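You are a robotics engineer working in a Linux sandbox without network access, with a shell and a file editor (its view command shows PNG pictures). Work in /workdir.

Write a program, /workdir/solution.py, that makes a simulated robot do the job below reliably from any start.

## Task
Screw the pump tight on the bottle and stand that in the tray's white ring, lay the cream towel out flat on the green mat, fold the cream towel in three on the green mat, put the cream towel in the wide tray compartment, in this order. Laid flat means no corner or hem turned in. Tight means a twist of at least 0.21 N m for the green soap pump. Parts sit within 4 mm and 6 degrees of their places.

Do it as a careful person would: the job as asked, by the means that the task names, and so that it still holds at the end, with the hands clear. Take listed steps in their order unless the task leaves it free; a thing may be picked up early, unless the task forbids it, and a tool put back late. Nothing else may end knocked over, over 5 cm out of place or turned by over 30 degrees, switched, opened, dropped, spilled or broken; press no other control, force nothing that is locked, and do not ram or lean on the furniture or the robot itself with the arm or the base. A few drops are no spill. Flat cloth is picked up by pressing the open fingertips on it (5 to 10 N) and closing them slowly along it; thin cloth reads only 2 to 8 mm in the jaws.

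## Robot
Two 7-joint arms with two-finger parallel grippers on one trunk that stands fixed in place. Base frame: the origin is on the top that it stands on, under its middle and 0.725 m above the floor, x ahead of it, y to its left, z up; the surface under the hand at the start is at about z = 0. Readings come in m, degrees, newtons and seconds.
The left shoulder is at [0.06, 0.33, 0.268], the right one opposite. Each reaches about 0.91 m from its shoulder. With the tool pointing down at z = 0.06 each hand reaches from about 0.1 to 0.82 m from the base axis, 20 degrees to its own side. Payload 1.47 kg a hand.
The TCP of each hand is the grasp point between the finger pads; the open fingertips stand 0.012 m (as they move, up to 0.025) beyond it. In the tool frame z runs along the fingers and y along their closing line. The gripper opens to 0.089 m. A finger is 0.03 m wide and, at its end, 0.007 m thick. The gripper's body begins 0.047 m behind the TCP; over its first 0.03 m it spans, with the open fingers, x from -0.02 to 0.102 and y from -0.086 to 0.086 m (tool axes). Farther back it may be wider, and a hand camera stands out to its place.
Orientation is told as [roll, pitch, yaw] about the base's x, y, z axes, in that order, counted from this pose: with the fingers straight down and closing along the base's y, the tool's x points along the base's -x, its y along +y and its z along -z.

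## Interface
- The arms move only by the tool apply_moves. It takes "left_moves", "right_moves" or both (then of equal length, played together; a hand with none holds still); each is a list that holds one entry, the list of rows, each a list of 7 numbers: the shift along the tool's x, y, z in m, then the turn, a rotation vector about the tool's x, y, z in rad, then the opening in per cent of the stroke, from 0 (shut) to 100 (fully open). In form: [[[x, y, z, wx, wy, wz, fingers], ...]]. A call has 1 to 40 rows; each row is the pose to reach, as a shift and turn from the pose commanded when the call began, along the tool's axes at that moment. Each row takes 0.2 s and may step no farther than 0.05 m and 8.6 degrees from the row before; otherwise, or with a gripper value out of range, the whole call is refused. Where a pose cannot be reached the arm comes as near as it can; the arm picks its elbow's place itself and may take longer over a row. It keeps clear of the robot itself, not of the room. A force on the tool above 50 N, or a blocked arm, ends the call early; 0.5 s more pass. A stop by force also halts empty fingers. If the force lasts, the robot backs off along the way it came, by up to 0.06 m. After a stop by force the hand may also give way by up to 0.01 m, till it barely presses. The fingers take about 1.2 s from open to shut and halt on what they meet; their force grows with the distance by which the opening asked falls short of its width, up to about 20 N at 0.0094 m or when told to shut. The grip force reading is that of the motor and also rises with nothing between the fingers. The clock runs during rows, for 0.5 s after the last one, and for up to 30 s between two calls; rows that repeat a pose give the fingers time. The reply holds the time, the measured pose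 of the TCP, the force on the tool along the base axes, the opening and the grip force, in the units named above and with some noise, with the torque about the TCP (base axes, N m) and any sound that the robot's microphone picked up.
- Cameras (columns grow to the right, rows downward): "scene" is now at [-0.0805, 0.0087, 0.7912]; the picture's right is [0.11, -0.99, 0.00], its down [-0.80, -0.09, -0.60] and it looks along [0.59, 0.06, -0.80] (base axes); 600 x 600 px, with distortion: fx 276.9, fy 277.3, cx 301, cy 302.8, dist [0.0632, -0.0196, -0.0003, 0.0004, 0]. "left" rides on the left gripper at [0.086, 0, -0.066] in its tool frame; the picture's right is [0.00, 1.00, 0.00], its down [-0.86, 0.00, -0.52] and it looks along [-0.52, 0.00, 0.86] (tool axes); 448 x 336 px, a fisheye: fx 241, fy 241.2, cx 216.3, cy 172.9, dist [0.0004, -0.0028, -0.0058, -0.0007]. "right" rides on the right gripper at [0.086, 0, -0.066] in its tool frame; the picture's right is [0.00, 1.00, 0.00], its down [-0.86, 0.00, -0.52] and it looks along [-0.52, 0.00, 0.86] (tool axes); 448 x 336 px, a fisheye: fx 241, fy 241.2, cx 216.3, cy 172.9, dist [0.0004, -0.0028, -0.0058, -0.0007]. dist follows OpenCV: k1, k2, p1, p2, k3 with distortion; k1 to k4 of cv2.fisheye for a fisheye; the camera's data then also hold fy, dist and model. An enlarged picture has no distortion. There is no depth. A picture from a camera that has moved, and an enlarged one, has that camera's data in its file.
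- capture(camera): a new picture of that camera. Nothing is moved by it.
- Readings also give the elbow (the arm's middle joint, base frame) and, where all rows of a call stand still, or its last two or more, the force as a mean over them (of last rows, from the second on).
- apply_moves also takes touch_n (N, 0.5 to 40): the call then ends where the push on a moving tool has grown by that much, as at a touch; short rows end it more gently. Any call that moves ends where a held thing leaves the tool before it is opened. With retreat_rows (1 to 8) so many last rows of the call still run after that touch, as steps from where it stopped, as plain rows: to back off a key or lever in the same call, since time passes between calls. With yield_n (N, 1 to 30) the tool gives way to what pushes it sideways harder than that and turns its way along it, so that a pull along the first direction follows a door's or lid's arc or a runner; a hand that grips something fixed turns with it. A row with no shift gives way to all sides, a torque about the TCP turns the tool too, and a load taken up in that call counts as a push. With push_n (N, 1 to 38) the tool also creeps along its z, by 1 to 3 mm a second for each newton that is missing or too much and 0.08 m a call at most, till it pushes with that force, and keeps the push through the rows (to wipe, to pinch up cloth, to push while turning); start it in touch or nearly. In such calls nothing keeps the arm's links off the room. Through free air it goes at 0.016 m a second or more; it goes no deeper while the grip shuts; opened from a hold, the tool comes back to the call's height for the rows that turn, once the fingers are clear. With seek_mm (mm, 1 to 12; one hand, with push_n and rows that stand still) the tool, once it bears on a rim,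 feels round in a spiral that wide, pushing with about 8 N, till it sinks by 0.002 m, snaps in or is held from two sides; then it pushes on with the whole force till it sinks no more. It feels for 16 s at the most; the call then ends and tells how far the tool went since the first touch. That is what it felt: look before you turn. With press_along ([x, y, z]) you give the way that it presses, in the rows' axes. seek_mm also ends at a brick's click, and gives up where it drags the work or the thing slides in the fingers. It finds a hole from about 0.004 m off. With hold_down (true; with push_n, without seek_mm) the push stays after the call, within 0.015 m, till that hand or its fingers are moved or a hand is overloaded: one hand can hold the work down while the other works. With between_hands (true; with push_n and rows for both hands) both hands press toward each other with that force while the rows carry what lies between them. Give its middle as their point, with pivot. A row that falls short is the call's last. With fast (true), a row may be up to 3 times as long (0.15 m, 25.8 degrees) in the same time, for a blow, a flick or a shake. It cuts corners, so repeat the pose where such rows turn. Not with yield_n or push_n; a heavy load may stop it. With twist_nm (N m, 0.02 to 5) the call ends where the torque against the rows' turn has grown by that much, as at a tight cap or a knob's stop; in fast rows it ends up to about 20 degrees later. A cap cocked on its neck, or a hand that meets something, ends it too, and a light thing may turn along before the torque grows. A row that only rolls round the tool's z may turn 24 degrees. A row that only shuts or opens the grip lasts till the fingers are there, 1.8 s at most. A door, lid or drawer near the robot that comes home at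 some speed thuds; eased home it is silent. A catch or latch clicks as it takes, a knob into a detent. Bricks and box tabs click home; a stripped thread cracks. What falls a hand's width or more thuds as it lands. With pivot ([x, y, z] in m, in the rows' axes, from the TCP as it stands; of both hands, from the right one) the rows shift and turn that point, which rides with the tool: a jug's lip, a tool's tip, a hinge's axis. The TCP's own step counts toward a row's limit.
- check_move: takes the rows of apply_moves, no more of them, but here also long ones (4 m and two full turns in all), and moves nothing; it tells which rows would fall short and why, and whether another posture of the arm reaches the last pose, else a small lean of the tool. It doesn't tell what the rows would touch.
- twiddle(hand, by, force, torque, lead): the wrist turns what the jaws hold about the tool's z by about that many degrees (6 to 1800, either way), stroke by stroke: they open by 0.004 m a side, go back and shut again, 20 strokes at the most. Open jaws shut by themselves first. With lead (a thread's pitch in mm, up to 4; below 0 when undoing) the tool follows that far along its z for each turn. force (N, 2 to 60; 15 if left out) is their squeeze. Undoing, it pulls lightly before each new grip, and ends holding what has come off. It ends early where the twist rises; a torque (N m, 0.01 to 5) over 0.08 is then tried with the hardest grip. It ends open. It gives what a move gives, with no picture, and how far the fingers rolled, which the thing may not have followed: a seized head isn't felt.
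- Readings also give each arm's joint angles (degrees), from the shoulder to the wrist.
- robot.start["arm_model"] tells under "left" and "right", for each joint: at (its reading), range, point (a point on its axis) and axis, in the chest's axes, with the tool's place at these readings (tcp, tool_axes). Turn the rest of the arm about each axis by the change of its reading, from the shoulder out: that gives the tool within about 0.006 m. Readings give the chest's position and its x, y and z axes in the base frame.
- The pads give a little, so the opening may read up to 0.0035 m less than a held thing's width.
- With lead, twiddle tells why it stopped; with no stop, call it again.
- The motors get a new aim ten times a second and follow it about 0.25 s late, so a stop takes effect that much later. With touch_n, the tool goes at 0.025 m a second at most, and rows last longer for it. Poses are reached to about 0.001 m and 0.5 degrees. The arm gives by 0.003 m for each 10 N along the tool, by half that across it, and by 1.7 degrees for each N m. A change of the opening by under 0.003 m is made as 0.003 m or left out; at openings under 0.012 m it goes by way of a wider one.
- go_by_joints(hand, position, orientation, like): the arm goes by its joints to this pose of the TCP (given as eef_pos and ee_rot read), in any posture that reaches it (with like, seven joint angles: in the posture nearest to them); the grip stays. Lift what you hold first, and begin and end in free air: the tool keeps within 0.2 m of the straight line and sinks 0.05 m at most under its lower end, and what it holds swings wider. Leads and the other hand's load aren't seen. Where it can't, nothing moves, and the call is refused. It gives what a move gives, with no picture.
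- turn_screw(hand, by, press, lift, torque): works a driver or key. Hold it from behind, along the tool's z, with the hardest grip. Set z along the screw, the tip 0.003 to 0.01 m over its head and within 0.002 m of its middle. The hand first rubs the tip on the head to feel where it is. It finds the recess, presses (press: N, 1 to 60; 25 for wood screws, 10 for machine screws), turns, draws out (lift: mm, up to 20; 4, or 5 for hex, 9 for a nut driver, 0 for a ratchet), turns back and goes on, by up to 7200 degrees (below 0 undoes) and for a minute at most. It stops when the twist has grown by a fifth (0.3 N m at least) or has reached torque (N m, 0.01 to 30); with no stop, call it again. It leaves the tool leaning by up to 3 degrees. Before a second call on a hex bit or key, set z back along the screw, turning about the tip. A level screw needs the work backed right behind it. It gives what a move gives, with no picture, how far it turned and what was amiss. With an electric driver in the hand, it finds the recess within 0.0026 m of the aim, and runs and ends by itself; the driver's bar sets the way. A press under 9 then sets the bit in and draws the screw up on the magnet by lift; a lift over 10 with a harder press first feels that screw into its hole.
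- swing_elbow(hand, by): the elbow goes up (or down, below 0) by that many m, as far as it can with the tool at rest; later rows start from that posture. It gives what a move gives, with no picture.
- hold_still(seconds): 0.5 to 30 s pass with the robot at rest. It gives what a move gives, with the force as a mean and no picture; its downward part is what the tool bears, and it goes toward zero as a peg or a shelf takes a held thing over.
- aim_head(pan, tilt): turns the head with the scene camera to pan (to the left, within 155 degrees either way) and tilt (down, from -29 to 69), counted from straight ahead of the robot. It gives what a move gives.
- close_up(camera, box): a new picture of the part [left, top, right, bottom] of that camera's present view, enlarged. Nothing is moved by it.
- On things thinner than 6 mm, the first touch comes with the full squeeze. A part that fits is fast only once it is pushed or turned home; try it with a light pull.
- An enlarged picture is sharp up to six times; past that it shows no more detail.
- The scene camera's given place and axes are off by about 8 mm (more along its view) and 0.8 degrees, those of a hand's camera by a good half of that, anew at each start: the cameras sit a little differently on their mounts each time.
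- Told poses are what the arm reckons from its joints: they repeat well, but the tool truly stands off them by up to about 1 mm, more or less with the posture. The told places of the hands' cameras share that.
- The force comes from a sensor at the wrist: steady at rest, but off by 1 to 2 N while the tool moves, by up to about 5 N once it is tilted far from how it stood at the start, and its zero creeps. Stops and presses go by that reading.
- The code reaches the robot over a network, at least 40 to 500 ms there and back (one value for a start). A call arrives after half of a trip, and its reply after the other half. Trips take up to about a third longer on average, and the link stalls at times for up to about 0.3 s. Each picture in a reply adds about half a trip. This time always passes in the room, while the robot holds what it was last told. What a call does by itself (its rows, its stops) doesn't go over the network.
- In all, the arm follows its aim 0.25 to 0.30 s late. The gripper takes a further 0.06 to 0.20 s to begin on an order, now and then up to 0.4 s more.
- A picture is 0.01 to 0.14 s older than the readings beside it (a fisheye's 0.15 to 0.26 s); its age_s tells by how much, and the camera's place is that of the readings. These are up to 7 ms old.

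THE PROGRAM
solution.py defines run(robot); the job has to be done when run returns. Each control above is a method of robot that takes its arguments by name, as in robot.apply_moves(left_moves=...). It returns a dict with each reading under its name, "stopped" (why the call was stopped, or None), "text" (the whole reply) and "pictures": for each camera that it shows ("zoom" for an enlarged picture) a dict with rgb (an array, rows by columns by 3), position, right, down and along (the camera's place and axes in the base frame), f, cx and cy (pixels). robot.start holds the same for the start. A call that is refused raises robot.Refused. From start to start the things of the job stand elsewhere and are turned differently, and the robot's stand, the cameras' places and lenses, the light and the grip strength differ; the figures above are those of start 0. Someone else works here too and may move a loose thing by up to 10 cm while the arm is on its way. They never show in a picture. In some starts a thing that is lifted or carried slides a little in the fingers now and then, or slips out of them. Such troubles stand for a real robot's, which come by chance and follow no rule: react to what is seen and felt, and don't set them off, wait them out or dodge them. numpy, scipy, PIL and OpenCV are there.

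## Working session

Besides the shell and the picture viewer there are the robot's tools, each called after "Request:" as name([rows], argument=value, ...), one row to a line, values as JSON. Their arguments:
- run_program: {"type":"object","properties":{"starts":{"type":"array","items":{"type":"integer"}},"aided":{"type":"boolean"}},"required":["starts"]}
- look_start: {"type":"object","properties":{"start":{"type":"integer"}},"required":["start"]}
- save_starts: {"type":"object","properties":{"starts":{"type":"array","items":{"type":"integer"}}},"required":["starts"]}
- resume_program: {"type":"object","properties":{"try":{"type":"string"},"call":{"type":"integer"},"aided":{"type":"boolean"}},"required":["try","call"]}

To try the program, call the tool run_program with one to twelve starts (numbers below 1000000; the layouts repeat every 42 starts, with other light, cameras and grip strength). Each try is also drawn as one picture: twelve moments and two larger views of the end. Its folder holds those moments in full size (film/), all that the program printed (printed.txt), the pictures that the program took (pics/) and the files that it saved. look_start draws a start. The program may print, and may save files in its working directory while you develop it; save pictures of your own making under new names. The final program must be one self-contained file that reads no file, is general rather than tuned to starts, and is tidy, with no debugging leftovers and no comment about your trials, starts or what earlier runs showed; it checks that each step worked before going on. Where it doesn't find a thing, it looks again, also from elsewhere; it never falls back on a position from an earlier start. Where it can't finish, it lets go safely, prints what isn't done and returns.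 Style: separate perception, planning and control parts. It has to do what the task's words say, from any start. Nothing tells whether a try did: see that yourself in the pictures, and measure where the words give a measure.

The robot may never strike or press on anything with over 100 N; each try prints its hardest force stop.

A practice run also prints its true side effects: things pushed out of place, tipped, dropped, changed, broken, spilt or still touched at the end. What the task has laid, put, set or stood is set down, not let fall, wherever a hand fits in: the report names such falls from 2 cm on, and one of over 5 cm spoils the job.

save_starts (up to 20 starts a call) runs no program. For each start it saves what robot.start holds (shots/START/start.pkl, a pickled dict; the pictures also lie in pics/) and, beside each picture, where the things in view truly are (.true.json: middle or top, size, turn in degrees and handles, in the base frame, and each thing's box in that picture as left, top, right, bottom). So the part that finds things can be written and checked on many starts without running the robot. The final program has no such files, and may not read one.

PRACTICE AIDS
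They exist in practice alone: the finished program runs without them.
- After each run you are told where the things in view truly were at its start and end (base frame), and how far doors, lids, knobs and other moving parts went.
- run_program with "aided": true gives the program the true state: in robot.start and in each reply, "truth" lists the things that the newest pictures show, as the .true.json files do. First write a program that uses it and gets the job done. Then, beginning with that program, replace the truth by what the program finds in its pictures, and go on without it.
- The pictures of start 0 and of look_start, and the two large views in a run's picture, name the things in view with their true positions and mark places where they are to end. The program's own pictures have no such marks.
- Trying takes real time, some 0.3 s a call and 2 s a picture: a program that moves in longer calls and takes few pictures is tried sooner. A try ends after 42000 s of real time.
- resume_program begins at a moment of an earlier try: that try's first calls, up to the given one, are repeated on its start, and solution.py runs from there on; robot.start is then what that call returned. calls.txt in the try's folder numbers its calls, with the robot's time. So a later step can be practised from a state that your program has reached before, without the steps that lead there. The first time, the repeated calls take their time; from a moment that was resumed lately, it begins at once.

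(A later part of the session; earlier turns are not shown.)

```bash
cd /workdir && cat src/00_head.py src/10_geom.py src/35_plan.py src/40_rig.py
```

```text
"""Screws the pump on the bottle, stands it in the ring, then flattens, folds and stows the towel.

Parts, in this order: geometry, perception, planning, control, and the job itself.
Lengths are in metres; angles are in degrees, except for joint vectors (radians).
"""
import contextlib
import itertools
import re

import cv2
import numpy as np
from scipy import ndimage, optimize
from scipy.spatial.transform import Rotation

HANDS = ("left", "right")
OTHER = {"left": "right", "right": "left"}
SIDE = {"left": 1.0, "right": -1.0}
UP = np.array([0.0, 0.0, 1.0])
TOOL_DOWN = np.diag([-1.0, 1.0, -1.0])
STROKE = 0.089
TOWEL_SIZE = np.array([0.418, 0.257])
CAMERA_IN_TOOL = np.array([0.086, 0.0, -0.066])
SIGHT_PITCH = 17.0          # from the tool's z to the middle of the view that the fingers leave free


class Failure(Exception):
    """A step could not be done."""


class Mishap(Failure):
    """An attempt went wrong in a way that a fresh look and another attempt may mend."""


# ---------------------------------------------------------------- geometry

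def unit(v):
    v = np.asarray(v, float)
    return v / np.linalg.norm(v, axis=-1, keepdims=True)


def at_height(point, z):
    return np.array([point[0], point[1], z], float)


def heading(yaw):
    return np.array([np.cos(np.radians(yaw)), np.sin(np.radians(yaw)), 0.0])


def bearing(v):
    return float(np.degrees(np.arctan2(v[1], v[0])))


def wrap(angle, period=360.0):
    return (angle + period / 2) % period - period / 2


def turn(axis, angle):
    return Rotation.from_rotvec(unit(axis) * angle, degrees=True).as_matrix()


def tool(yaw, lean=0.0, towards=None):
    """Tool axes with the fingers down and the camera facing `yaw`; `lean` tips the fingers that way, or `towards`."""
    return turn(heading((yaw if towards is None else towards) + 90), -lean) @ turn(UP, yaw) @ TOOL_DOWN


def axes_from_reading(angles):
    return Rotation.from_euler("xyz", angles, degrees=True).as_matrix() @ TOOL_DOWN


def reading_from_axes(axes):
    spin = axes @ TOOL_DOWN.T
    yaw = bearing(spin[:, 0])
    rest = turn(UP, -yaw) @ spin
    return np.array([bearing([rest[1, 1], -rest[1, 2]]), bearing([rest[0, 0], -rest[2, 0]]), yaw])


def viewpoint(target, yaw, distance, depression=90.0):
    """Tool pose from which the hand's camera looks at a target."""
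    axes = tool(yaw, 90.0 - depression - SIGHT_PITCH)
    sight = tool(yaw, 90.0 - depression)[:, 2]
    return np.asarray(target) - sight * distance - axes @ CAMERA_IN_TOOL, axes


class Box:
    """A level rectangle; its first side runs along `yaw`."""

    def __init__(self, centre, yaw, size):
        self.centre, self.yaw, self.size = at_height(centre, 0.0), float(yaw), np.asarray(size, float)
        self.along, self.across = heading(yaw), heading(yaw + 90)

    def local(self, points):
        offset = np.asarray(points)[..., :2] - self.centre[:2]
        return np.stack([offset @ self.along[:2], offset @ self.across[:2]], -1)

    def world(self, u, v, z=0.0):
        u, v = np.asarray(u, float)[..., None], np.asarray(v, float)[..., None]
        return self.centre + u * self.along + v * self.across + z * UP

    def corners(self, z=0.0):
        return self.world(np.array([1, -1, -1, 1]) * self.size[0] / 2, np.array([1, 1, -1, -1]) * self.size[1] / 2, z)

    def grid(self, *counts):
        """Points that are spread evenly over the rectangle, its outline included."""
        u, v = np.meshgrid(*(np.linspace(-0.5, 0.5, count) * size for count, size in zip(counts, self.size)))
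        return self.world(u.ravel(), v.ravel())

    def facing(self, yaw):
        """The same rectangle with its first side as near to a bearing as may be."""
        quarters = int(round((yaw - self.yaw) / 90))
        return Box(self.centre, self.yaw + 90 * quarters, self.size[::-1] if quarters % 2 else self.size)

    def distance(self, points):
        """Level distance to the outline, negative inside."""
        excess = np.abs(self.local(points)) - self.size / 2
        return np.linalg.norm(np.maximum(excess, 0), axis=-1) + np.minimum(excess.max(-1), 0)


def count_near(points, point, radius):
    return sum(np.linalg.norm((other - point)[:2]) < radius for other in points)


def steps_between(a, b, step, step_angle):
    angle = np.degrees(Rotation.from_matrix(a[1].T @ b[1]).magnitude())
    return max(1, int(np.ceil(max(np.linalg.norm(b[0] - a[0]) / step, angle / step_angle) - 1e-6)))


def interpolate(a, b, count):
    """`count` poses from just after pose a up to pose b."""
    spin = Rotation.from_matrix(a[1].T @ b[1]).as_rotvec()
    return [(a[0] + (b[0] - a[0]) * t, a[1] @ Rotation.from_rotvec(spin * t).as_matrix())
            for t in np.arange(1, count + 1) / count]


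def smoothed(start, track, width=5):
    """The running mean of a track of poses: it sets off and stops gently, so that what hangs from the hand hardly swings."""
    poses = [start] * (width - 1) + track + track[-1:] * (width - 1)
    positions, spins = np.array([pose[0] for pose in poses]), Rotation.from_matrix([pose[1] for pose in poses])
    return [(positions[i:i + width].mean(0), spins[i:i + width].mean().as_matrix()) for i in range(len(poses) - width + 1)]


# ---------------------------------------------------------------- planning: motions

class Room:
    """Where the arms may go: low over the known work area only, and clear of the things in it."""

    SAFE_HEIGHT = 0.36
    LOW_HEIGHT = 0.05

    def __init__(self):
        self.mat = self.tray = self.clutter = None
        self.things, self.misses = {}, []

    def set_tray(self, tray):
        """Takes in a new place of the tray, with the bottle in its ring."""
        self.tray = tray
        self.things["bottle"] = bottle_balls(tray.world(*RING_IN_TRAY, TRAY_FLOOR), True)

    def floor(self, point):
        """The point on the tray's floor or on the table that lies under a point."""
        return at_height(point, TRAY_FLOOR if self.tray.distance(point) < 0 else 0.0)

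    def gap(self, balls, ignore=()):
        centres, radii = balls[:, 4:], BALL_RADII[4:]
        x, y, z = centres[..., 0], centres[..., 1], centres[..., 2] - radii
        within = np.minimum(0.62 - np.abs(y) - radii, 0.95 - x - radii)
        low = np.minimum(np.minimum(0.43 - x - radii, x - radii + 0.17), z - self.LOW_HEIGHT)
        if self.mat is not None:
            off = self.mat.distance(centres)
            low = np.maximum(low, np.maximum(0.06 - off, np.minimum(0.11 - off - radii, z - self.LOW_HEIGHT)))
        if self.tray is not None:
            near = 0.33 - self.tray.distance(centres) - radii
            low = np.maximum(low, near)
            if abs(self.tray.centre[1]) > 0.25:
                within = np.where(y * self.tray.centre[1] > 0, np.maximum(within, near), within)
        gaps = [within.min(1), np.maximum(low, z - self.SAFE_HEIGHT).min(1)]
        if self.tray is not None:
            gaps.append(np.maximum(self.tray.distance(centres) - radii, z - 0.015)[:, :-2].min(1))
        if self.clutter is not None:
            gaps.append(np.maximum(self.clutter.distance(centres) - radii, z - 0.04).min(1))
        for name, thing in self.things.items():
            if name not in ignore:
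                gaps.append(ball_gaps(centres, radii, thing[:, :3], thing[:, 3]))
        return np.min(gaps, axis=0)


class Plan:
    """One chosen way through a script: its number, its poses and the joints along them; `stops` ties these together."""

    def __init__(self, index, poses, joints, merit, counts):
        self.index, self.poses, self.joints, self.merit = index, poses, joints, merit
        self.stops = np.cumsum([0] + counts)


class Planner:
    """Chooses among scripts (lists of tool poses) by rehearsing them on the model of the arms."""

    def __init__(self, start, room):
        self.arms = {hand: Arm(start, hand) for hand in HANDS}
        self.room, self.refused = room, {hand: np.zeros((0, 7)) for hand in HANDS}

    def bar(self, hand, posture):
        """Notes a posture that the robot would not go to or go on from, so that plans avoid it."""
        self.refused[hand] = np.vstack([self.refused[hand], posture])

    @staticmethod
    def _counts(*script_sets):
        return [max(steps_between(s[i], s[i + 1], 0.07, 16.0) for scripts in script_sets for s in scripts)
                for i in range(len(script_sets[0][0]) - 1)]

    def _rehearse(self, hand, scripts, counts, now, from_here, costs, ignore, other):
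        """Feasible runs of the scripts, best first: script numbers, joints, balls and merits."""
        arm = self.arms[hand]
        paths = [s[:1] + [pose for a, b, n in zip(s, s[1:], counts) for pose in interpolate(a, b, n)] for s in scripts]
        positions = np.array([[pose[0] for pose in path] for path in paths])
        axes = np.array([[pose[1] for pose in path] for path in paths])
        if from_here:
            q, owner = np.tile(now, (len(scripts), 1)), np.arange(len(scripts))
        else:
            q, owner = arm.postures(positions[:, 0], axes[:, 0])
        other_balls = None if other is None else self.arms[OTHER[hand]].balls(other[None])[0]
        joints, balls = np.zeros((len(q), 0, 7)), np.zeros((len(q), 0, len(BALL_RADII), 3))
        ease = np.tile([1.0, 1.0], (len(q), 1))
        for k in range(positions.shape[1]):
            if not len(q):
                break
            q, miss = arm.solve(q, positions[owner, k], axes[owner, k], 4 if k else 8)
            b = arm.balls(q)
            gap = np.minimum(arm.clearance(b), self.room.gap(b, ignore))
            if other_balls is not None:
                gap = np.minimum(gap, ball_gaps(b, BALL_RADII, other_balls, KEPT_RADII))
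            if k or not from_here:
                ease = np.minimum(ease, np.stack([gap, arm.room_in_joints(q)], 1))
            keep = (miss < 0.004) & (ease[:, 0] > 0) & (ease[:, 1] > 0.01)
            joints, balls = np.concatenate([joints, q[:, None]], 1)[keep], np.concatenate([balls, b[:, None]], 1)[keep]
            q, owner, ease = q[keep], owner[keep], ease[keep]
        if not len(q):
            return owner, joints, balls, np.zeros(0)
        merit = (40 * np.minimum(ease[:, 0], 0.035) + 3 * np.minimum(ease[:, 1], 0.35) + 25 * np.minimum(ease[:, 1] - 0.1, 0)
                 + 4 * np.minimum(balls[:, :, FIRST_ELBOW_BALL, 2].min(1), 0.52)
                 - 0.12 * np.linalg.norm(joints[:, 0] - now, axis=1) - np.asarray(costs)[owner])
        merit -= 4 * np.sum(np.abs(joints[:, :1, :6] - self.refused[hand][:, :6]).max(-1) < 0.4, axis=1)
        order = np.argsort(-merit)
        return owner[order], joints[order], balls[order], merit[order]

    def one(self, hand, scripts, now, costs=None, from_here=False, ignore=()):
        """Plans for one hand, best first, while the other arm stays where it is."""
        costs = np.zeros(len(scripts)) if costs is None else costs
        counts = self._counts(scripts)
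        owner, joints, _, merit = self._rehearse(hand, scripts, counts, now[hand], from_here, costs, ignore, now[OTHER[hand]])
        return [Plan(int(i), scripts[i], q, m, counts) for i, q, m in zip(owner, joints, merit)]

    def both(self, scripts, now, costs=None, from_here=(), ignore=()):
        """The best pair of plans for both hands moving together, or None."""
        counts = self._counts(*scripts.values())
        runs = {}
        for hand in HANDS:
            cost = np.zeros(len(scripts[hand])) if costs is None else costs[hand]
            run = self._rehearse(hand, scripts[hand], counts, now[hand], hand in from_here, cost, ignore, None)
            if not len(run[0]):
                return None
            spread = np.argsort([np.sum(run[0][:i] == script) for i, script in enumerate(run[0])], kind="stable")
            runs[hand] = [part[spread[:36]] for part in run]
        left, right = runs["left"], runs["right"]
        first = FIRST_ELBOW_BALL
        outer = slice(first, None)
        gaps = np.array([ball_gaps(b[None, :, outer], BALL_RADII[outer], right[2][:, :, outer], BALL_RADII[outer]).min(1)
                         for b in left[2]])
        for hand, shape in (("left", (-1, 1)), ("right", (1, -1))):
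            base = runs[OTHER[hand]][2][0, 0, :first]
            gaps = np.minimum(gaps, ball_gaps(runs[hand][2], BALL_RADII, base, KEPT_RADII[:first]).min(1).reshape(shape))
        merit = np.where(gaps > 0.008, left[3][:, None] + right[3][None, :] + 60 * np.minimum(gaps, 0.04), -np.inf)
        best = np.unravel_index(np.argmax(merit), merit.shape)
        if not np.isfinite(merit[best]):
            return None
        return {hand: Plan(int(runs[hand][0][i]), scripts[hand][runs[hand][0][i]], runs[hand][1][i], merit[best], counts)
                for hand, i in zip(HANDS, best)}

    def swing_gap(self, hand, start, goal, other, ignore=()):
        """Smallest gap on the way when all joints go evenly from one posture to another."""
        arm = self.arms[hand]
        balls = arm.balls(np.linspace(start, goal, 24)[1:-1])
        other_balls = self.arms[OTHER[hand]].balls(other[None])[0]
        return min(arm.clearance(balls).min(), self.room.gap(balls, ignore).min(),
                   ball_gaps(balls, BALL_RADII, other_balls, BALL_RADII).min())

    def route(self, hand, goal, now, ignore=(), detour=False):
        """Postures that lead to the goal posture: straight if that is clear, else by a higher way, else none."""
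        arm, start, other = self.arms[hand], now[hand], now[OTHER[hand]]
        if not detour and self.swing_gap(hand, start, goal, other, ignore) > 0.012:
            return [goal]
        ends = np.array([start, goal])
        tcp, axes = arm.forward(ends)[:2]
        raised, _ = arm.solve(ends, np.column_stack([tcp[:, :2], np.maximum(tcp[:, 2] + 0.05, 0.36)]), axes, 12)
        raised = np.where(arm.room_in_joints(raised)[:, None] > 0, raised, ends)
        rests = [np.r_[READY_POSTURE[:6], roll] for roll in (0.0, np.clip(start[6], -2, 2), np.clip(goal[6], -2, 2))]
        routes = [] if detour else [[], [raised[0]], [raised[1]], [raised[0], raised[1]]]
        routes += [[rest] for rest in rests] + [[raised[0], rest, raised[1]] for rest in rests]
        gaps = np.array([min(self.swing_gap(hand, a, b, other, ignore) for a, b in zip([start] + stops, stops + [goal]))
                         for stops in routes])
        best = np.argmax(np.minimum(gaps, 0.015) - 0.001 * np.array([len(stops) for stops in routes]))
        return routes[best] + [goal] if gaps[best] > min(0.0, self.swing_gap(hand, start, start, other, ignore)) - 0.003 else []

    def legs(self, hand, start, goal):
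        """Postures on the even way from one to another, so many that the tool goes fairly straight between them."""
        for count in range(1, 6):
            way = self.arms[hand].forward(np.linspace(start, goal, 8 * count + 1))[0]
            parts = [way[8 * k:8 * k + 9] for k in range(count)]
            if all(np.linalg.norm(part - np.linspace(part[0], part[-1], 9), axis=1).max() < 0.16
                   and part[:, 2].min() > part[[0, -1], 2].min() - 0.035 for part in parts):
                break
        return np.linspace(start, goal, count + 1)[1:]

    def reachable(self, hand, plans, now):
        """The best of the plans to whose beginning there is a route, or None."""
        return next((plan for plan in plans[:1] + plans[1:24:4] if self.route(hand, plan.joints[0], now)), None)


# ---------------------------------------------------------------- control

def percent(opening):
    return float(np.clip(100 * opening / STROKE, 0, 100))


def tip_reach(opening):
    """How far the fingertips stand beyond the TCP."""
    return float(np.interp(opening, [0, 0.03, 0.058, 0.08, 0.089], [0.025, 0.0245, 0.0215, 0.0160, 0.012]))


class Rig:
    """The robot, commanded in the base frame."""

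    def __init__(self, robot, planner):
        self.robot, self.planner = robot, planner
        self.reply, self.tolerance = robot.start, 0.0
        self.grip = {hand: 100.0 if self.gap(hand) > 0.02 else 0.0 for hand in HANDS}

    def pose(self, hand):
        return np.array(self.reply[hand + "_eef_pos"]), axes_from_reading(self.reply[hand + "_ee_rot"])

    def tips(self, hand):
        position, axes = self.pose(hand)
        return position + axes[:, 2] * tip_reach(self.gap(hand))

    def gap(self, hand):
        return self.reply[hand + "_finger_gap"]

    def holds(self, hand):
        return self.grip[hand] == 0 and self.gap(hand) > 0.0015

    def force(self, hand):
        return np.array(self.reply[hand + "_force"])

    def torque(self, hand):
        return np.array(self.reply[hand + "_wrist_torque"])

    def joints(self):
        return {hand: np.radians(self.reply[hand + "_joint angles"]) for hand in HANDS}

    def stopped(self):
        return self.reply["stopped"] or ""

    def lost_hold(self):
        return "left the tool" in self.stopped()

    def falls_short(self, text):
        """Whether a reply tells of rows that are out of reach by more than the tolerance."""
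        misses = [float(m) + float(degrees) / 500 for m, degrees in re.findall(r"short by ([\d.]+) m and ([\d.]+) degrees", text)]
        return ("out of reach" in text or "fall short" in text) and max(misses, default=1.0) >= self.tolerance

    def aim_head(self, pan, tilt):
        self.reply = self.robot.aim_head(pan=pan, tilt=tilt)

    def wait(self, seconds):
        self.reply = self.robot.hold_still(seconds=seconds)

    def send(self, rows, **options):
        """Plays rows that are given in the tool frames; False if the call ended early."""
        try:
            self.reply = self.robot.apply_moves(**{hand + "_moves": [r] for hand, r in rows.items()}, **options)
        except self.robot.Refused as refusal:
            raise Mishap(f"the robot refused a move: {refusal}") from refusal
        for hand, r in rows.items():
            self.grip[hand] = r[-1][6]
        return not (self.stopped() or self.falls_short(self.reply["text"]))

    def _rows(self, hand, poses, grip):
        (origin, axes), rows, last = self.pose(hand), [], np.zeros(3)
        for position, target in poses:
            spin = Rotation.from_matrix(axes.T @ target).as_rotvec()
            if np.linalg.norm(spin - last) > np.pi:
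                spin -= 2 * np.pi * unit(spin)
            rows.append([*map(float, axes.T @ (position - origin)), *map(float, spin), grip])
            last = spin
        return rows

    def follow(self, scripts, step=0.04, step_angle=7.5, grips=None, rest=0, smooth=False, **options):
        """Takes each hand through its list of poses, together; False if they didn't get through."""
        ways = {hand: [self.pose(hand)] + list(poses) for hand, poses in scripts.items()}
        counts = [max(steps_between(way[i], way[i + 1], step, step_angle) for way in ways.values())
                  for i in range(len(next(iter(scripts.values()))))]
        tracks = {hand: [pose for a, b, n in zip(way, way[1:], counts) for pose in interpolate(a, b, n)] + way[-1:] * rest
                  for hand, way in ways.items()}
        if smooth:
            tracks = {hand: smoothed(ways[hand][0], track) for hand, track in tracks.items()}
        grips = {**self.grip, **(grips or {})}
        first, holding, alarms = 0, list(filter(self.holds, scripts)), 0
        while first < max(map(len, tracks.values())):
            part = {hand: track[first:first + 40] for hand, track in tracks.items()}
            if self.send({hand: self._rows(hand, poses, grips[hand]) for hand, poses in part.items()}, **options):
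                first += 40
            elif self.lost_hold() and all(map(self.holds, holding)) and alarms < 3:
                off = sum(np.linalg.norm([p - self.pose(hand)[0] for p, _ in poses], axis=1) for hand, poses in part.items())
                first, alarms = first + int(off.argmin()), alarms + 1
            else:
                return False
        return True

    def move(self, hand, *poses, grip=None, **options):
        return self.follow({hand: poses}, grips=None if grip is None else {hand: grip}, **options)

    def carry(self, hand, *poses, **options):
        """Moves a hand that must get through, and must keep what it holds."""
        if not self.move(hand, *poses, **options):
            raise Mishap(self.stopped() or "a pose was out of reach")

    def shift(self, hand, offset, **options):
        position, axes = self.pose(hand)
        return self.move(hand, (position + offset, axes), **options)

    def set_fingers(self, hands, *grips, **options):
        """Opens or shuts through the given openings (per cent) with the tools at rest."""
        return self.send({hand: [[0.0] * 6 + [float(g)] for g in grips] for hand in hands}, **options)

    def in_reach(self, scripts):
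        """Whether the robot itself expects to get through these poses."""
        rows = {hand + "_moves": [self._rows(hand, poses, self.grip[hand])] for hand, poses in scripts.items()}
        try:
            return not self.falls_short(self.robot.check_move(**rows)["text"])
        except self.robot.Refused:
            return True

    def _swing(self, hand, posture):
        for q in self.planner.legs(hand, self.joints()[hand], posture):
            tcp, axes = self.planner.arms[hand].forward(q[None])[:2]
            try:
                self.reply = self.robot.go_by_joints(hand=hand, position=tcp[0].tolist(), like=np.degrees(q).tolist(),
                                                     orientation=reading_from_axes(axes[0]).tolist())
            except self.robot.Refused:
                return False
            if self.stopped():
                raise Mishap(self.stopped())
        return True

    def swing_to(self, hand, posture, ignore=()):
        """Goes by the joints to a posture, in free air."""
        if np.abs(posture - self.joints()[hand]).max() < 0.02:
            return True
        for detour in (False, True):
            route = self.planner.route(hand, posture, self.joints(), ignore, detour)
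            if not route or all(self._swing(hand, q) for q in route):
                return bool(route)
        self.planner.bar(hand, posture)
        return False

    def begin(self, hand, plans, ignore=(), check=True):
        """Brings the hand to the first pose of the best plan that it can go through with, and gives that plan."""
        for plan in plans[:1] + plans[1:24:4]:
            if self.swing_to(hand, plan.joints[0], ignore):
                if not check or len(plan.poses) == 1 or self.in_reach({hand: plan.poses[1:]}):
                    return plan
        raise Mishap(f"the {hand} arm finds no way")

    def rest(self, hand):
        return self.swing_to(hand, REST_POSTURE)

    def rest_both(self):
        """Takes both arms out of the head's view; arms that are in each other's way are first drawn up and apart."""
        for _ in range(4):
            if all([self.rest(hand) for hand in HANDS + HANDS[:1]][1:]):
                return
            for hand in HANDS:
                position, axes = self.pose(hand)
                if np.abs(self.joints()[hand] - REST_POSTURE).max() > 0.1:
                    raised = at_height(position, max(position[2], 0.25))
                    self.move(hand, (raised, axes))
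                    self.move(hand, ((raised + [0.4, 0.25 * SIDE[hand], 0.35]) / 2, axes))
        raise Failure("the arms can't be taken out of the way")

    def settle(self, hand):
        """Lets the hand stand for as long as its camera lags."""
        self.set_fingers([hand], self.grip[hand])

    def set_down(self, hand, lowest=0.02):
        """Lowers what a hand holds until it meets something, lets go and lifts the hand."""
        if self.holds(hand):
            position, axes = self.pose(hand)
            self.move(hand, (at_height(position, lowest), axes), step=0.003, touch_n=2.5)
        self.set_fingers([hand], 50, 100)
        position, axes = self.pose(hand)
        if position[2] < 0.2:
            back = position - axes[:, 2] * 0.06
            self.move(hand, (back, axes), (at_height(back, max(back[2], 0.22)), axes), step=0.03)
```

```bash
cd /workdir && cat src/45_eyes.py src/21_scene.py && sed -n 1,40p src/36_pump_plan.py
```

```text
class Eyes:
    """Takes pictures, moving a hand's camera where that is needed, and hands them to the perception."""

    def __init__(self, rig):
        self.rig, self.planner, self.room = rig, rig.planner, rig.planner.room
        self.errors = {camera: np.zeros(6) for camera in MOUNT_ERROR}
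        self.whole = {camera: (self._place(camera), Picture(data)) for camera, data in rig.reply["pictures"].items()}
        self.casts = {camera: colour_cast([picture]) for camera, (_, picture) in self.whole.items()}
        self.glare = {camera: 20 * np.mean(picture.rgb.min(-1) > 245) for camera, (_, picture) in self.whole.items()}

    def _place(self, camera):
        return self.rig.pose(camera) if camera in HANDS else (np.zeros(3), np.eye(3))

    def _camera(self, camera):
        """The camera's last whole picture, as if it were taken from where the camera is now."""
        (then, then_axes), picture = self.whole[camera]
        now, axes = self._place(camera)
        return picture.carried(axes @ then_axes.T, now - axes @ then_axes.T @ then)

    def _capture(self, camera):
        picture = Picture(self.rig.robot.capture(camera=camera)["pictures"][camera], self.casts[camera])
        self.whole[camera] = self._place(camera), picture
        return picture

    def picture(self, camera, around=None, radius=None):
        """A picture from the calibrated camera; with `around`, enlarged on a ball of that radius about that point."""
        view = self._camera(camera)
        if around is None:
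            return corrected(self._capture(camera), view.axes, self.errors[camera])
        height, width = view.rgb.shape[:2]
        half = min(view.f * np.arctan(radius / np.linalg.norm(around - view.position)), height / 2)
        u, v = np.clip(view.project(around), half, np.array([width, height]) - half)
        box = [int(round(edge)) for edge in (u - half, v - half, u + half, v + half)]
        data = self.rig.robot.close_up(camera=camera, box=box)["pictures"]["zoom"]
        return corrected(Picture(data, self.casts[camera]), view.axes, self.errors[camera])

    def visit(self, hand, target, distance, yaws=range(0, 360, 30), slants=(0, 15, 30, 45)):
        """Brings a hand's camera to look at a target; False if the arm finds no such view."""
        views = list(itertools.product(yaws, slants, (1.0, 1.2)))
        scripts = [[viewpoint(target, yaw, distance * more, 90 - slant)] for yaw, slant, more in views]
        costs = [slant / 15 + 3 * (more - 1) for _, slant, more in views]
        try:
            self.rig.begin(hand, self.planner.one(hand, scripts, self.rig.joints(), costs))
        except Mishap:
            return False
        self.rig.settle(hand)
        return True

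    def survey(self):
        """Finds the mat and the tray, and calibrates all cameras on the mat's edges."""
        rig, room = self.rig, self.room
        shots = [(camera, picture.axes, Picture(picture.data, self.casts[camera])) for camera, (_, picture) in self.whole.items()]

        def shoot(camera):
            picture = self._capture(camera)
            shots.append((camera, picture.axes, picture))
        for hand in HANDS:
            rig.swing_to(hand, READY_POSTURE)
            shoot(hand)
            rig.rest(hand)
        shoot("scene")
        for pan in (None, 0, 45, -45):
            if pan is not None:
                rig.aim_head(pan, 55)
                shoot("scene")
            pictures = [shot[2] for shot in shots]
            mat, mat_seen = find_rectangle(pictures, MAT_SIZE, 0.0, MAT, [TABLE])
            tray, tray_seen = find_rectangle(pictures, TRAY_SIZE, 0.012, TRAY, [MAT, TABLE])
            if mat_seen > 0.3 and tray_seen > 0.6:
                break
        else:
            raise Failure("the mat or the tray is not in sight")
        room.mat, room.tray = mat, tray
        room.things["survey"] = np.array([[*tray.centre[:2], 0.0, 0.24]])
        target = at_height(mat.centre, 0.0) + [max(0.0, 0.25 - mat.centre[0]), 0, 0]
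        for hand in HANDS:
            for yaw in (90, 180, 270):
                if self.visit(hand, target, 0.42, (yaw - 15, yaw, yaw + 15)):
                    shoot(hand)
            rig.rest(hand)
        del room.things["survey"]
        self.casts = {camera: colour_cast([p for c, _, p in shots if c == camera]) for camera in MOUNT_ERROR}
        shots = [(camera, mount, Picture(picture.data, self.casts[camera])) for camera, mount, picture in shots]
        room.mat, self.errors = calibrate(shots, mat)
        self.overviews = [corrected(picture, mount, self.errors[camera]) for camera, mount, picture in shots]
        room.tray = refine_tray(self.overviews, tray)

    def search(self, name, spots, examine):
        """Looks down on each spot in turn, with either hand, until examine(hand, spot) finds the thing."""
        for distance, spot in itertools.product((0.36, 0.46), spots):
            for hand in sorted(HANDS, key=lambda h: self.glare[h] - self.rig.holds(h) - SIDE[h] * (spot[1] - 0.03)):
                self.rig.rest(OTHER[hand])
                if self.visit(hand, spot, distance):
                    found = examine(hand, self.room.floor(spot))
                    if found is not None:
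                        return found
        raise Failure(f"the {name} is nowhere to be seen")

    def ring_near(self, hand, spot, reach):
        spot = at_height(spot, TRAY_FLOOR)
        ring, plain = find_circles(self.picture(hand, spot, reach + 0.04), spot, reach, [RING_CIRCLE])
        return ring if plain > 0.4 else None

    def neck_near(self, hand, foot, circles=NECK_CIRCLES, least=0.35):
        """The foot of the open bottle, seen from close above."""
        foot = self.room.floor(foot)
        foot, plain = find_circles(self.picture(hand, foot + UP * NECK_HEIGHT, 0.04), foot, 0.018, circles)
        return foot if plain > least else None

    def bottle_near(self, hand, spot):
        foot, plain = find_circles(self.picture(hand, spot, 0.19), spot, 0.17, BOTTLE_CIRCLES)
        if plain < 0.1 or not self.visit(hand, foot + UP * NECK_HEIGHT, 0.22):
            return None
        first, facing = self.neck_near(hand, foot), bearing(-self.rig.pose(hand)[1][:, 0])
        if first is None or not self.visit(hand, first + UP * NECK_HEIGHT, 0.22, facing + np.array([180, 150, 210]), (0, 15)):
            return first
        second = self.neck_near(hand, first)
        return None if second is None else (first + second) / 2

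    def pump_near(self, hand, spot, with_bottle):
        for green in green_spots(self.picture(hand), spot, 0.3)[:3]:
            pump = PumpView(self.picture(hand, green, 0.07)).find(green, self.room.floor(green)[2], with_bottle)
            if pump.match > 0.65:
                return pump
        return None

    def pump_view(self, hand, pump):
        return PumpView(self.picture(hand, pump.collar + pump.stem * 0.016, 0.042))

    def hidden(self, picture, camera):
        """Tells which points the robot's own parts hide from a camera."""
        joints = self.rig.joints()
        parts = [POLE_BALLS + [0, 0, 0, 0.012], [[0.06, 0.33 * side, 0.0, 0.08] for side in (1, -1)], [[0, 0, 0.0, 0.052]]]
        parts += [np.column_stack([self.planner.arms[hand].balls(joints[hand][None])[0], BALL_RADII + 0.008])
                  for hand in HANDS if hand != camera]
        balls = np.vstack(parts)
        balls = balls[np.linalg.norm(balls[:, :3] - picture.position, axis=1) > 0.15]
        return lambda points: behind_balls(picture.position, points, balls)

    def free_spots(self, radius):
        """Places in the wide compartment and on the mat with nothing on the floor around them."""
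        room = self.room
        view = TopView(self.picture("scene"), (room.mat.centre + room.tray.centre) / 2, 0.5, 0.005)
        bare = ndimage.distance_transform_edt(ndimage.binary_closing(view.kind == MAT, iterations=2)) * view.cell
        in_tray = compartment(room.tray).world([-0.085, 0.0, 0.085], [0, 0, 0], TRAY_FLOOR)
        on_mat = [spot for spot in view.points[::12, ::12][bare[::12, ::12] > radius] if room.mat.distance(spot) < 0]
        spots = list(in_tray) + sorted(on_mat, key=lambda spot: np.linalg.norm(spot - [0.45, 0, 0]))[:4]
        return [spot for spot in spots if all(np.linalg.norm(thing[0, :2] - spot[:2]) > radius + 0.035 for thing in room.things.values())]

    def follow_tray(self):
        """Looks whether the tray is still where it was, and takes its new place if not."""
        room, pictures = self.room, [self.picture("scene")]
        tray, seen = find_rectangle(pictures, TRAY_SIZE, 0.012, TRAY, [MAT, TABLE])
        tray = refine_tray(pictures, Box(tray.centre, room.tray.yaw + wrap(tray.yaw - room.tray.yaw, 180), TRAY_SIZE))
        if seen > 0.5 and np.linalg.norm(tray.corners() - room.tray.corners(), axis=1).max() > 0.016:
            room.set_tray(tray)

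    def pump_at_ring(self):
        """Whether the head sees the pump upright over the ring, or can't see that place."""
        collar = self.room.tray.world(*RING_IN_TRAY, TRAY_FLOOR + COLLAR_SEATED + 0.012)
        picture = self.picture("scene", collar, 0.08)
        view = TopView(picture, collar, 0.025, 0.001, collar[2])
        return np.sum(view.kind == PUMP) * view.cell ** 2 > 1.5e-4 or self.hidden(picture, "scene")(view.points).any()

    def towel(self, around, height=0.004):
        """The towel's outline, as the head sees it around a place."""
        around, mat, tray = at_height(around, 0.0), self.room.mat, self.room.tray
        picture = self.picture("scene", around, TOWEL_VIEW)
        return Outline(picture, around, height, self.hidden(picture, "scene"),
                       lambda points: (mat.distance(points) < 0.02) | (tray.distance(points) < 0))

    def find_towel(self, first, height):
        """Looks for the towel at a place, then round about, and has it in the middle of the view."""
        mat, tray = self.room.mat, self.room.tray
        for around in (first, mat.centre, tray.centre, *mat.grid(2, 2)):
            seen = self.towel(around, height)
            if seen.share > 0.08:
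                middle = seen.points.mean(0)
                return seen if np.linalg.norm(middle - around) < 0.15 else self.towel(middle, height)
        raise Failure("the towel is nowhere to be seen")


# ---------------------------------------------------------------- perception: the mat, the tray and the cameras

MAT_SIZE = np.array([0.5, 0.4])
TRAY_SIZE = np.array([0.26, 0.32])
TRAY_HEIGHT = 0.02
TRAY_FLOOR = 0.005
TRAY_WALL = 0.007
MOUNT_ERROR = {"scene": (0.008, 0.014), "left": (0.0045, 0.008), "right": (0.0045, 0.008)}
ARM_ERROR = (0.0005, 0.001)


def find_rectangle(pictures, size, height, inside, outside):
    """The rectangle that best parts one surface from those around it, and the share of it that was seen."""
    cell, votes = 0.005, 0.0
    for picture in pictures:
        view = TopView(picture, [0.35, 0.0], 0.8, cell, height)
        votes = votes + np.float32(view.kind == inside) - np.float32(np.isin(view.kind, outside))
    votes = np.clip(votes, -1, 1).astype(np.float32)
    offsets = np.stack(np.indices((141, 141)), -1) * cell - 0.35
    found = []
    for yaw in range(0, 180, 3):
        depth = Box([0, 0], yaw, size).distance(offsets)
        shape = np.float32(depth < 0) - np.float32((depth >= 0) & (depth < 0.03))
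        score = cv2.filter2D(votes, -1, shape, borderType=cv2.BORDER_CONSTANT)
        found.append((score.max(), yaw, np.unravel_index(score.argmax(), score.shape)))
    _, yaw, peak = max(found)
    box = Box(view.place(peak), yaw, size)
    return box, float(np.mean(votes[box.distance(view.points) < 0]))


def sides(box):
    """Middle, outward normal and length of each side."""
    return [(box.centre + sign * normal * depth / 2, sign * normal, length) for sign in (1, -1)
            for normal, depth, length in ((box.along, *box.size), (box.across, *box.size[::-1]))]


def edge_points(picture, middle, normal, length, reach, inside, outside):
    """Points along a side, within `reach` of it, where one surface gives way to another."""
    along = np.linspace(-0.5, 0.5, 31)[:, None, None] * (length - 0.035) * np.cross(UP, normal)
    across = np.linspace(-1, 1, 61)[:, None] * (reach + 0.008) * normal
    grid = middle + along + across
    colours = sum(picture.sample(grid + np.cross(UP, normal) * shift) for shift in (-0.003, 0, 0.003)) / 3
    kind, span, points = picture.surfaces(colours), int(round(30 * 0.008 / (reach + 0.008))), []
    for row, kinds, line in zip(colours, kind, grid):
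        fit = np.cumsum(kinds == inside) - np.cumsum(np.isin(kinds, outside))
        k = int(np.mean(np.flatnonzero(fit == fit.max())))
        if not span <= k < len(row) - span:
            continue
        before, after = slice(k - span, k - span // 2), slice(k + span // 2 + 1, k + span + 1)
        if np.all(kinds[before] == inside) and np.all(np.isin(kinds[after], outside)):
            a, b = row[before].mean(0), row[after].mean(0)
            share = (row[k - span:k + span + 1] - b) @ (a - b) / ((a - b) @ (a - b))
            points.append(line[k - span] + (line[1] - line[0]) * (share.sum() - 0.5))
    return np.array(points).reshape(-1, 3)


def corrected(picture, mount, error):
    """The picture with its camera shifted and turned by an error that is given in the mount's axes."""
    change = Rotation.from_rotvec(mount @ error[3:]).as_matrix()
    return picture.placed(picture.position + mount @ error[:3], change @ picture.axes)


def calibrate(shots, mat):
    """Fits the mat's place and each camera's mounting error to the mat's edges in (camera, mount, picture) shots."""
    cameras = list(MOUNT_ERROR)
    spread = np.concatenate([[0.05, 0.05, 5.0]] + [np.repeat(MOUNT_ERROR[c], 3) for c in cameras]
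                            + [np.repeat(ARM_ERROR, 3)] * len(shots))

    def unpack(x):
        x = x * spread
        errors = x[3:].reshape(-1, 6)
        placed = [corrected(picture, mount, errors[cameras.index(camera)] + errors[3 + i])
                  for i, (camera, mount, picture) in enumerate(shots)]
        return Box(mat.centre[:2] + x[:2], mat.yaw + x[2], mat.size), dict(zip(cameras, errors)), placed

    def misses(x, rays):
        box, _, placed = unpack(x)
        out = [x]
        for picture, seen in zip(placed, rays):
            for (middle, normal, _), ray in zip(sides(box), seen):
                plane = unit(np.cross(middle - picture.position, np.cross(UP, normal)))
                miss = ray @ picture.axes.T @ plane / 0.0012
                out.append(miss / (1 + miss ** 2 / 4) ** 0.35)
        return np.concatenate(out)

    x = np.zeros(len(spread))
    for reach in (0.035, 0.012, 0.006):
        box, _, placed = unpack(x)
        rays = [[unit(edge_points(p, *side, reach, MAT, [TABLE]) - p.position) @ p.axes for side in sides(box)]
                for p in placed]
        x = optimize.least_squares(misses, x, args=(rays,), max_nfev=12).x
    return unpack(x)[:2]


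def refine_tray(pictures, tray):
    """Fits the tray to its outline, which is the top of a wall seen from within and the foot of one seen from outside."""
    for reach in (0.016, 0.006):
        rows, misses = [np.diag([0.02, 0.02, 0.002])], [np.zeros(3)]
        for picture, (middle, normal, length) in itertools.product(pictures, sides(tray)):
            height = 0.0 if (picture.position - middle) @ normal > 0 else TRAY_HEIGHT
            points = edge_points(picture, middle + UP * height, normal, length - 0.02, reach, TRAY, [MAT, TABLE])
            lever = np.cross(points - tray.centre, normal)[:, 2]
            rows.append(np.column_stack([np.tile(normal[:2], (len(points), 1)), lever]))
            misses.append((points - middle) @ normal)
        rows, misses = np.vstack(rows), np.concatenate(misses)
        step = optimize.least_squares(lambda x: rows @ x - misses, np.zeros(3), loss="soft_l1", f_scale=0.001).x
        tray = Box(tray.centre[:2] + step[:2], tray.yaw + np.degrees(step[2]), tray.size)
    return tray


# ---------------------------------------------------------------- planning: the pump and the bottle

COLLAR_ON_RIM = 0.0985          # heights of the collar's middle over the floor that the bottle stands on
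COLLAR_ON_THREAD = 0.092
COLLAR_SEATED = 0.088
COLLAR_IN_SIGHT = 0.2
SIDE_GRIP_LEAN = 20.0
GRIP_ABOVE_COLLAR = 0.016
BODY_BELOW_COLLAR = 0.056
THREAD_PITCH = 0.004


class Held:
    """The pump as it sits in a hand."""

    def __init__(self, pose, pump):
        self.collar, self.axes = pose[1].T @ (pump.collar - pose[0]), pose[1].T @ pump.axes

    def pump(self, pose):
        return Pump(pose[0] + pose[1] @ self.collar, pose[1] @ self.axes)

    def pointing(self, stem, collar, axes):
        """The tool pose close to `axes` that gives the pump's stem a direction and puts its collar at a point."""
        axes = Rotation.align_vectors([stem], [axes @ self.axes[:, 2]])[0].as_matrix() @ axes
        return collar - axes @ self.collar, axes

    def upright(self, collar, axes):
        return self.pointing(UP, collar, axes)

    def sighting(self, target, height, axes, through):
        """The upright pose, with the collar at a height, that shows a target in line with a point of the tool frame."""
        position, axes = self.upright(UP * height, axes)
        eye, sight = position + axes @ CAMERA_IN_TOOL, axes @ (through - CAMERA_IN_TOOL)
        return position + target - eye - sight * (target[2] - eye[2]) / sight[2], axes


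def bottle_balls(foot, with_pump=False):
    sizes = [(0.02, 0.028), (0.05, 0.028), (0.08, 0.02)] + [(0.11, 0.03)] * with_pump
    return np.array([[*(foot + UP * height), radius] for height, radius in sizes])
```

```bash
cd /workdir && cat dev/folds.py && python3 dev/folds.py 025 126 127 128 136 137 143 145 153 154 162 167 2>&1 | cut -c1-220 | head -80; sed -n '/^class Clutter/,/^class /p' src/24_towel_see.py src/2*.py | head -40
```

```text
# folds.py run starts...: where each flap's corners ended, against the plan
import sys,re,ast
exec(open('/workdir/dev/off.py').read())
for s in sys.argv[2:]:
    L=open(f'/workdir/runs/{sys.argv[1]}_start{s}/log.txt').read().split('\n'); last=None; cur=None
    for l in L:
        if l.startswith('   towel'): 
            last=np.array(ast.literal_eval(re.search(r'\[\[.*\]\]',l)[0]))
            if cur and 'box' in cur:
                b=cur['box']; u0=b.local(cur['before']); u1=b.local(last); mv=np.argsort(-u0[:,0]*1)[:2] if cur['flap']>0 else None
                mv=np.argsort(-np.linalg.norm(u1-u0,axis=1))[:2]; crease=b.size[0]/2-cur['flap']; ideal=2*crease-u0[mv,0]
                print(s,f"flap {cur['flap']:.3f} below {cur['below']}",'short by',(1000*(u1[mv,0]-ideal)).round(),'aside',(1000*(u1[mv,1]-u0[mv,1])*np.sign(u0[mv,1])).round(),cur['take']); cur=None
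        elif l.startswith('ENTER fold'):
            m=re.search(r'\),([\d.]+),([\d.]+)\)$',l); cur=dict(before=last,flap=float(m[1]),below=float(m[2]),take='')
        elif l.startswith('TAKE') and cur is not None:
            t=re.sub(r'np.float64|np.int64','',l); P=ast.literal_eval(t[5:t.index(' merit')]); E=ast.literal_eval(t[t.index(' end ')+5:])
            cur['take']=' '.join(f"{h[0]}{p[0]} tw{p[2]} ln{p[3]} rp{E[h][1][:2]}" for h,p in P.items())+t[t.index(' merit'):t.index(' end')]
        elif l.startswith('RAISE fold'): print(s,'MISS',cur['take']); cur=None
        elif l.startswith('LEAVE fold'):
            m=re.search(r'Box\(\[(.*?)\],(.*?),\[(.*?)\]',l)
            if m: cur['box']=Box(np.fromstring(m[1],sep=' '),float(m[2]),np.fromstring(m[3],sep=' '))
            else: print(s,'NOFOLD'); cur=None
126 flap 0.139 below 0.006 short by [ 8. 15.] aside [-6.  2.] l[0.195, 0.203] tw90 ln25 rp[48.0, -17.0] r[0.197, -0.017] tw270 ln-25 rp[-48.0, 17.0] merit 5.8
126 flap 0.126 below 0.012 short by [17. 15.] aside [-0.  0.] l[0.558, 0.213] tw270 ln0 rp[-0.0, -0.0] r[0.565, -0.003] tw270 ln0 rp[-0.0, -0.0] merit 10.7
127 flap 0.139 below 0.006 short by [ 1. 16.] aside [1. 1.] l[0.326, -0.209] tw270 ln-25 rp[0.0, 25.0] r[0.113, -0.205] tw110 ln25 rp[0.0, -25.0] merit 6.1
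127 flap 0.124 below 0.012 short by [22. 21.] aside [-4. -1.] l[0.113, 0.164] tw270 ln25 rp[-0.0, -25.0] r[0.333, 0.155] tw90 ln-25 rp[-0.0, 25.0] merit 7.4
128 flap 0.139 below 0.006 short by [8. 7.] aside [-0.  0.] l[0.2, 0.123] tw90 ln0 rp[-0.0, -0.0] r[0.198, -0.095] tw90 ln0 rp[-0.0, -0.0] merit 9.7
128 flap 0.123 below 0.012 short by [15. 16.] aside [-2. -0.] l[0.566, 0.124] tw90 ln0 rp[-0.0, -0.0] r[0.563, -0.094] tw90 ln0 rp[-0.0, -0.0] merit 10.5
136 flap 0.139 below 0.006 short by [-0. 16.] aside [-4.  5.] l[0.294, -0.208] tw90 ln25 rp[-0.0, -25.0] r[0.1, -0.204] tw110 ln25 rp[0.0, -25.0] merit 4.3
136 flap 0.126 below 0.012 short by [13. 17.] aside [-4.  2.] l[0.088, 0.165] tw270 ln25 rp[0.0, -25.0] r[0.305, 0.152] tw90 ln-25 rp[0.0, 25.0] merit 6.5
137 flap 0.139 below 0.006 short by [12. 25.] aside [-3.  2.] l[0.63, 0.204] tw270 ln-25 rp[-48.0, 17.0] r[0.414, 0.208] tw270 ln-25 rp[-48.0, 17.0] merit 5.4
137 flap 0.134 below 0.012 short by [ 7. 12.] aside [-3. -1.] l[0.409, -0.167] tw90 ln0 rp[-0.0, -0.0] r[0.631, -0.169] tw90 ln0 rp[-0.0, -0.0] merit 8.1
143 MISS l[0.25, -0.213] tw90 ln25 rp[-0.0, -25.0] r[0.061, -0.194] tw110 ln25 rp[0.0, -25.0] merit 1.3
143 MISS l[0.256, -0.22] tw90 ln25 rp[-0.0, -25.0] r[0.069, -0.201] tw110 ln25 rp[0.0, -25.0] merit 1.4
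143 flap 0.139 below 0.006 short by [ 5. 15.] aside [-1.  2.] l[0.043, -0.127] tw90 ln0 rp[-0.0, -0.0] r[0.233, -0.233] tw270 ln-25 rp[-0.0, 25.0] merit 5.9
143 flap 0.128 below 0.012 short by [16. 12.] aside [-2.  1.] l[0.24, 0.185] tw270 ln0 rp[-0.0, -0.0] r[0.408, 0.087] tw270 ln0 rp[-0.0, -0.0] merit 8.7
145 flap 0.139 below 0.006 short by [7. 5.] aside [-4. 25.] l[0.243, -0.221] tw270 ln-25 rp[0.0, 25.0] r[0.05, -0.171] tw110 ln25 rp[0.0, -25.0] merit 2.1
145 flap 0.125 below 0.012 short by [17. 19.] aside [-7.  1.] l[0.143, 0.183] tw270 ln25 rp[-0.0, -25.0] r[0.334, 0.136] tw270 ln25 rp[-0.0, -25.0] merit 5.2
153 MISS l[0.295, -0.197] tw250 ln-25 rp[-0.0, 25.0] r[0.097, -0.2] tw110 ln25 rp[0.0, -25.0] merit 2.2
153 flap 0.139 below 0.006 short by [-16.  15.] aside [-8.  3.] l[0.282, -0.211] tw270 ln-25 rp[0.0, 25.0] r[0.077, -0.2] tw110 ln25 rp[0.0, -25.0] merit 3.4
153 flap 0.126 below 0.012 short by [15. 31.] aside [-5. -0.] l[0.092, 0.171] tw270 ln25 rp[-0.0, -25.0] r[0.309, 0.154] tw90 ln-25 rp[-0.0, 25.0] merit 6.7
154 flap 0.139 below 0.006 short by [5. 4.] aside [ 1. -1.] l[0.144, 0.112] tw270 ln0 rp[-45.0, -0.0] r[0.147, -0.085] tw270 ln0 rp[-45.0, -0.0] merit 7.3
154 flap 0.127 below 0.012 short by [12. 19.] aside [-4. -5.] l[0.51, 0.146] tw90 ln0 rp[-0.0, -0.0] r[0.516, -0.073] tw90 ln0 rp[-0.0, -0.0] merit 10.8
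162 MISS l[0.261, -0.219] tw90 ln25 rp[-0.0, -25.0] r[0.07, -0.201] tw110 ln25 rp[0.0, -25.0] merit 1.7
162 flap 0.139 below 0.006 short by [ 2. 14.] aside [-1.  2.] l[0.3, -0.202] tw270 ln-25 rp[0.0, 25.0] r[0.105, -0.206] tw110 ln25 rp[-0.0, -25.0] merit 5.0
162 flap 0.123 below 0.012 short by [22. 20.] aside [-4. -4.] l[0.1, 0.16] tw270 ln25 rp[-0.0, -25.0] r[0.299, 0.158] tw270 ln25 rp[-0.0, -25.0] merit 6.9
167 MISS r[0.101, -0.207] tw90 ln25 rp[48.0, -17.0] l[0.292, -0.21] tw270 ln-25 rp[-48.0, 17.0] merit -0.6
167 flap 0.139 below 0.006 short by [-5.  5.] aside [-3.  3.] l[0.274, -0.214] tw290 ln-25 rp[-0.0, 25.0] r[0.08, -0.208] tw110 ln25 rp[-0.0, -25.0] merit 0.9
167 flap 0.128 below 0.012 short by [17. 20.] aside [-2.  0.] l[0.086, 0.163] tw270 ln25 rp[0.0, -25.0] r[0.284, 0.157] tw90 ln-25 rp[0.0, 25.0] merit 4.2
class Clutter:
    """How far each place on the table is from the things that stand around the mat."""

    def __init__(self, mat, tray, pictures):
        self.centre, self.free = mat.centre, False
        for picture in pictures:
            self.add(picture)
        self.free |= (mat.distance(self.view.points) < 0.003) | (tray.distance(self.view.points) < 0.03)
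        self._measure()

    def add(self, picture):
        self.view = TopView(picture, self.centre, 0.6, 0.005)
        self.free = self.free | ndimage.binary_opening(np.isin(self.view.kind, (MAT, TABLE)), iterations=2)

    def update(self, outline):
        """Takes in a new picture; where the towel lies there is no clutter."""
        self.add(outline.view.picture)
        self.free |= outline.view.at(ndimage.binary_dilation(outline.mask, iterations=5).astype(np.float32), self.view.points) > 0.5
        self._measure()

    def _measure(self):
        free = ndimage.binary_closing(self.free, iterations=2)
        self.field = (ndimage.distance_transform_edt(free) - ndimage.distance_transform_edt(~free)) * self.view.cell

    def distance(self, points):
        return self.view.at(self.field, points)


# ---------------------------------------------------------------- perception: pictures

# Hues of the surfaces under neutral light, as log(red / green) and log(blue / green).
MAT, TABLE, TRAY, TOWEL, WHITE, PUMP, OTHER_HUE = range(7)
HUES = np.array([(-0.42, -0.22), (-0.20, 0.16), (0.155, -0.345), (0.03, -0.125), (0.0, 0.01), (-1.0, -0.9)])


def hue_of(rgb):
    level = np.log(np.asarray(rgb, np.float32) + 3.0)
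    return np.stack([level[..., 0] - level[..., 1], level[..., 2] - level[..., 1]], -1)
```

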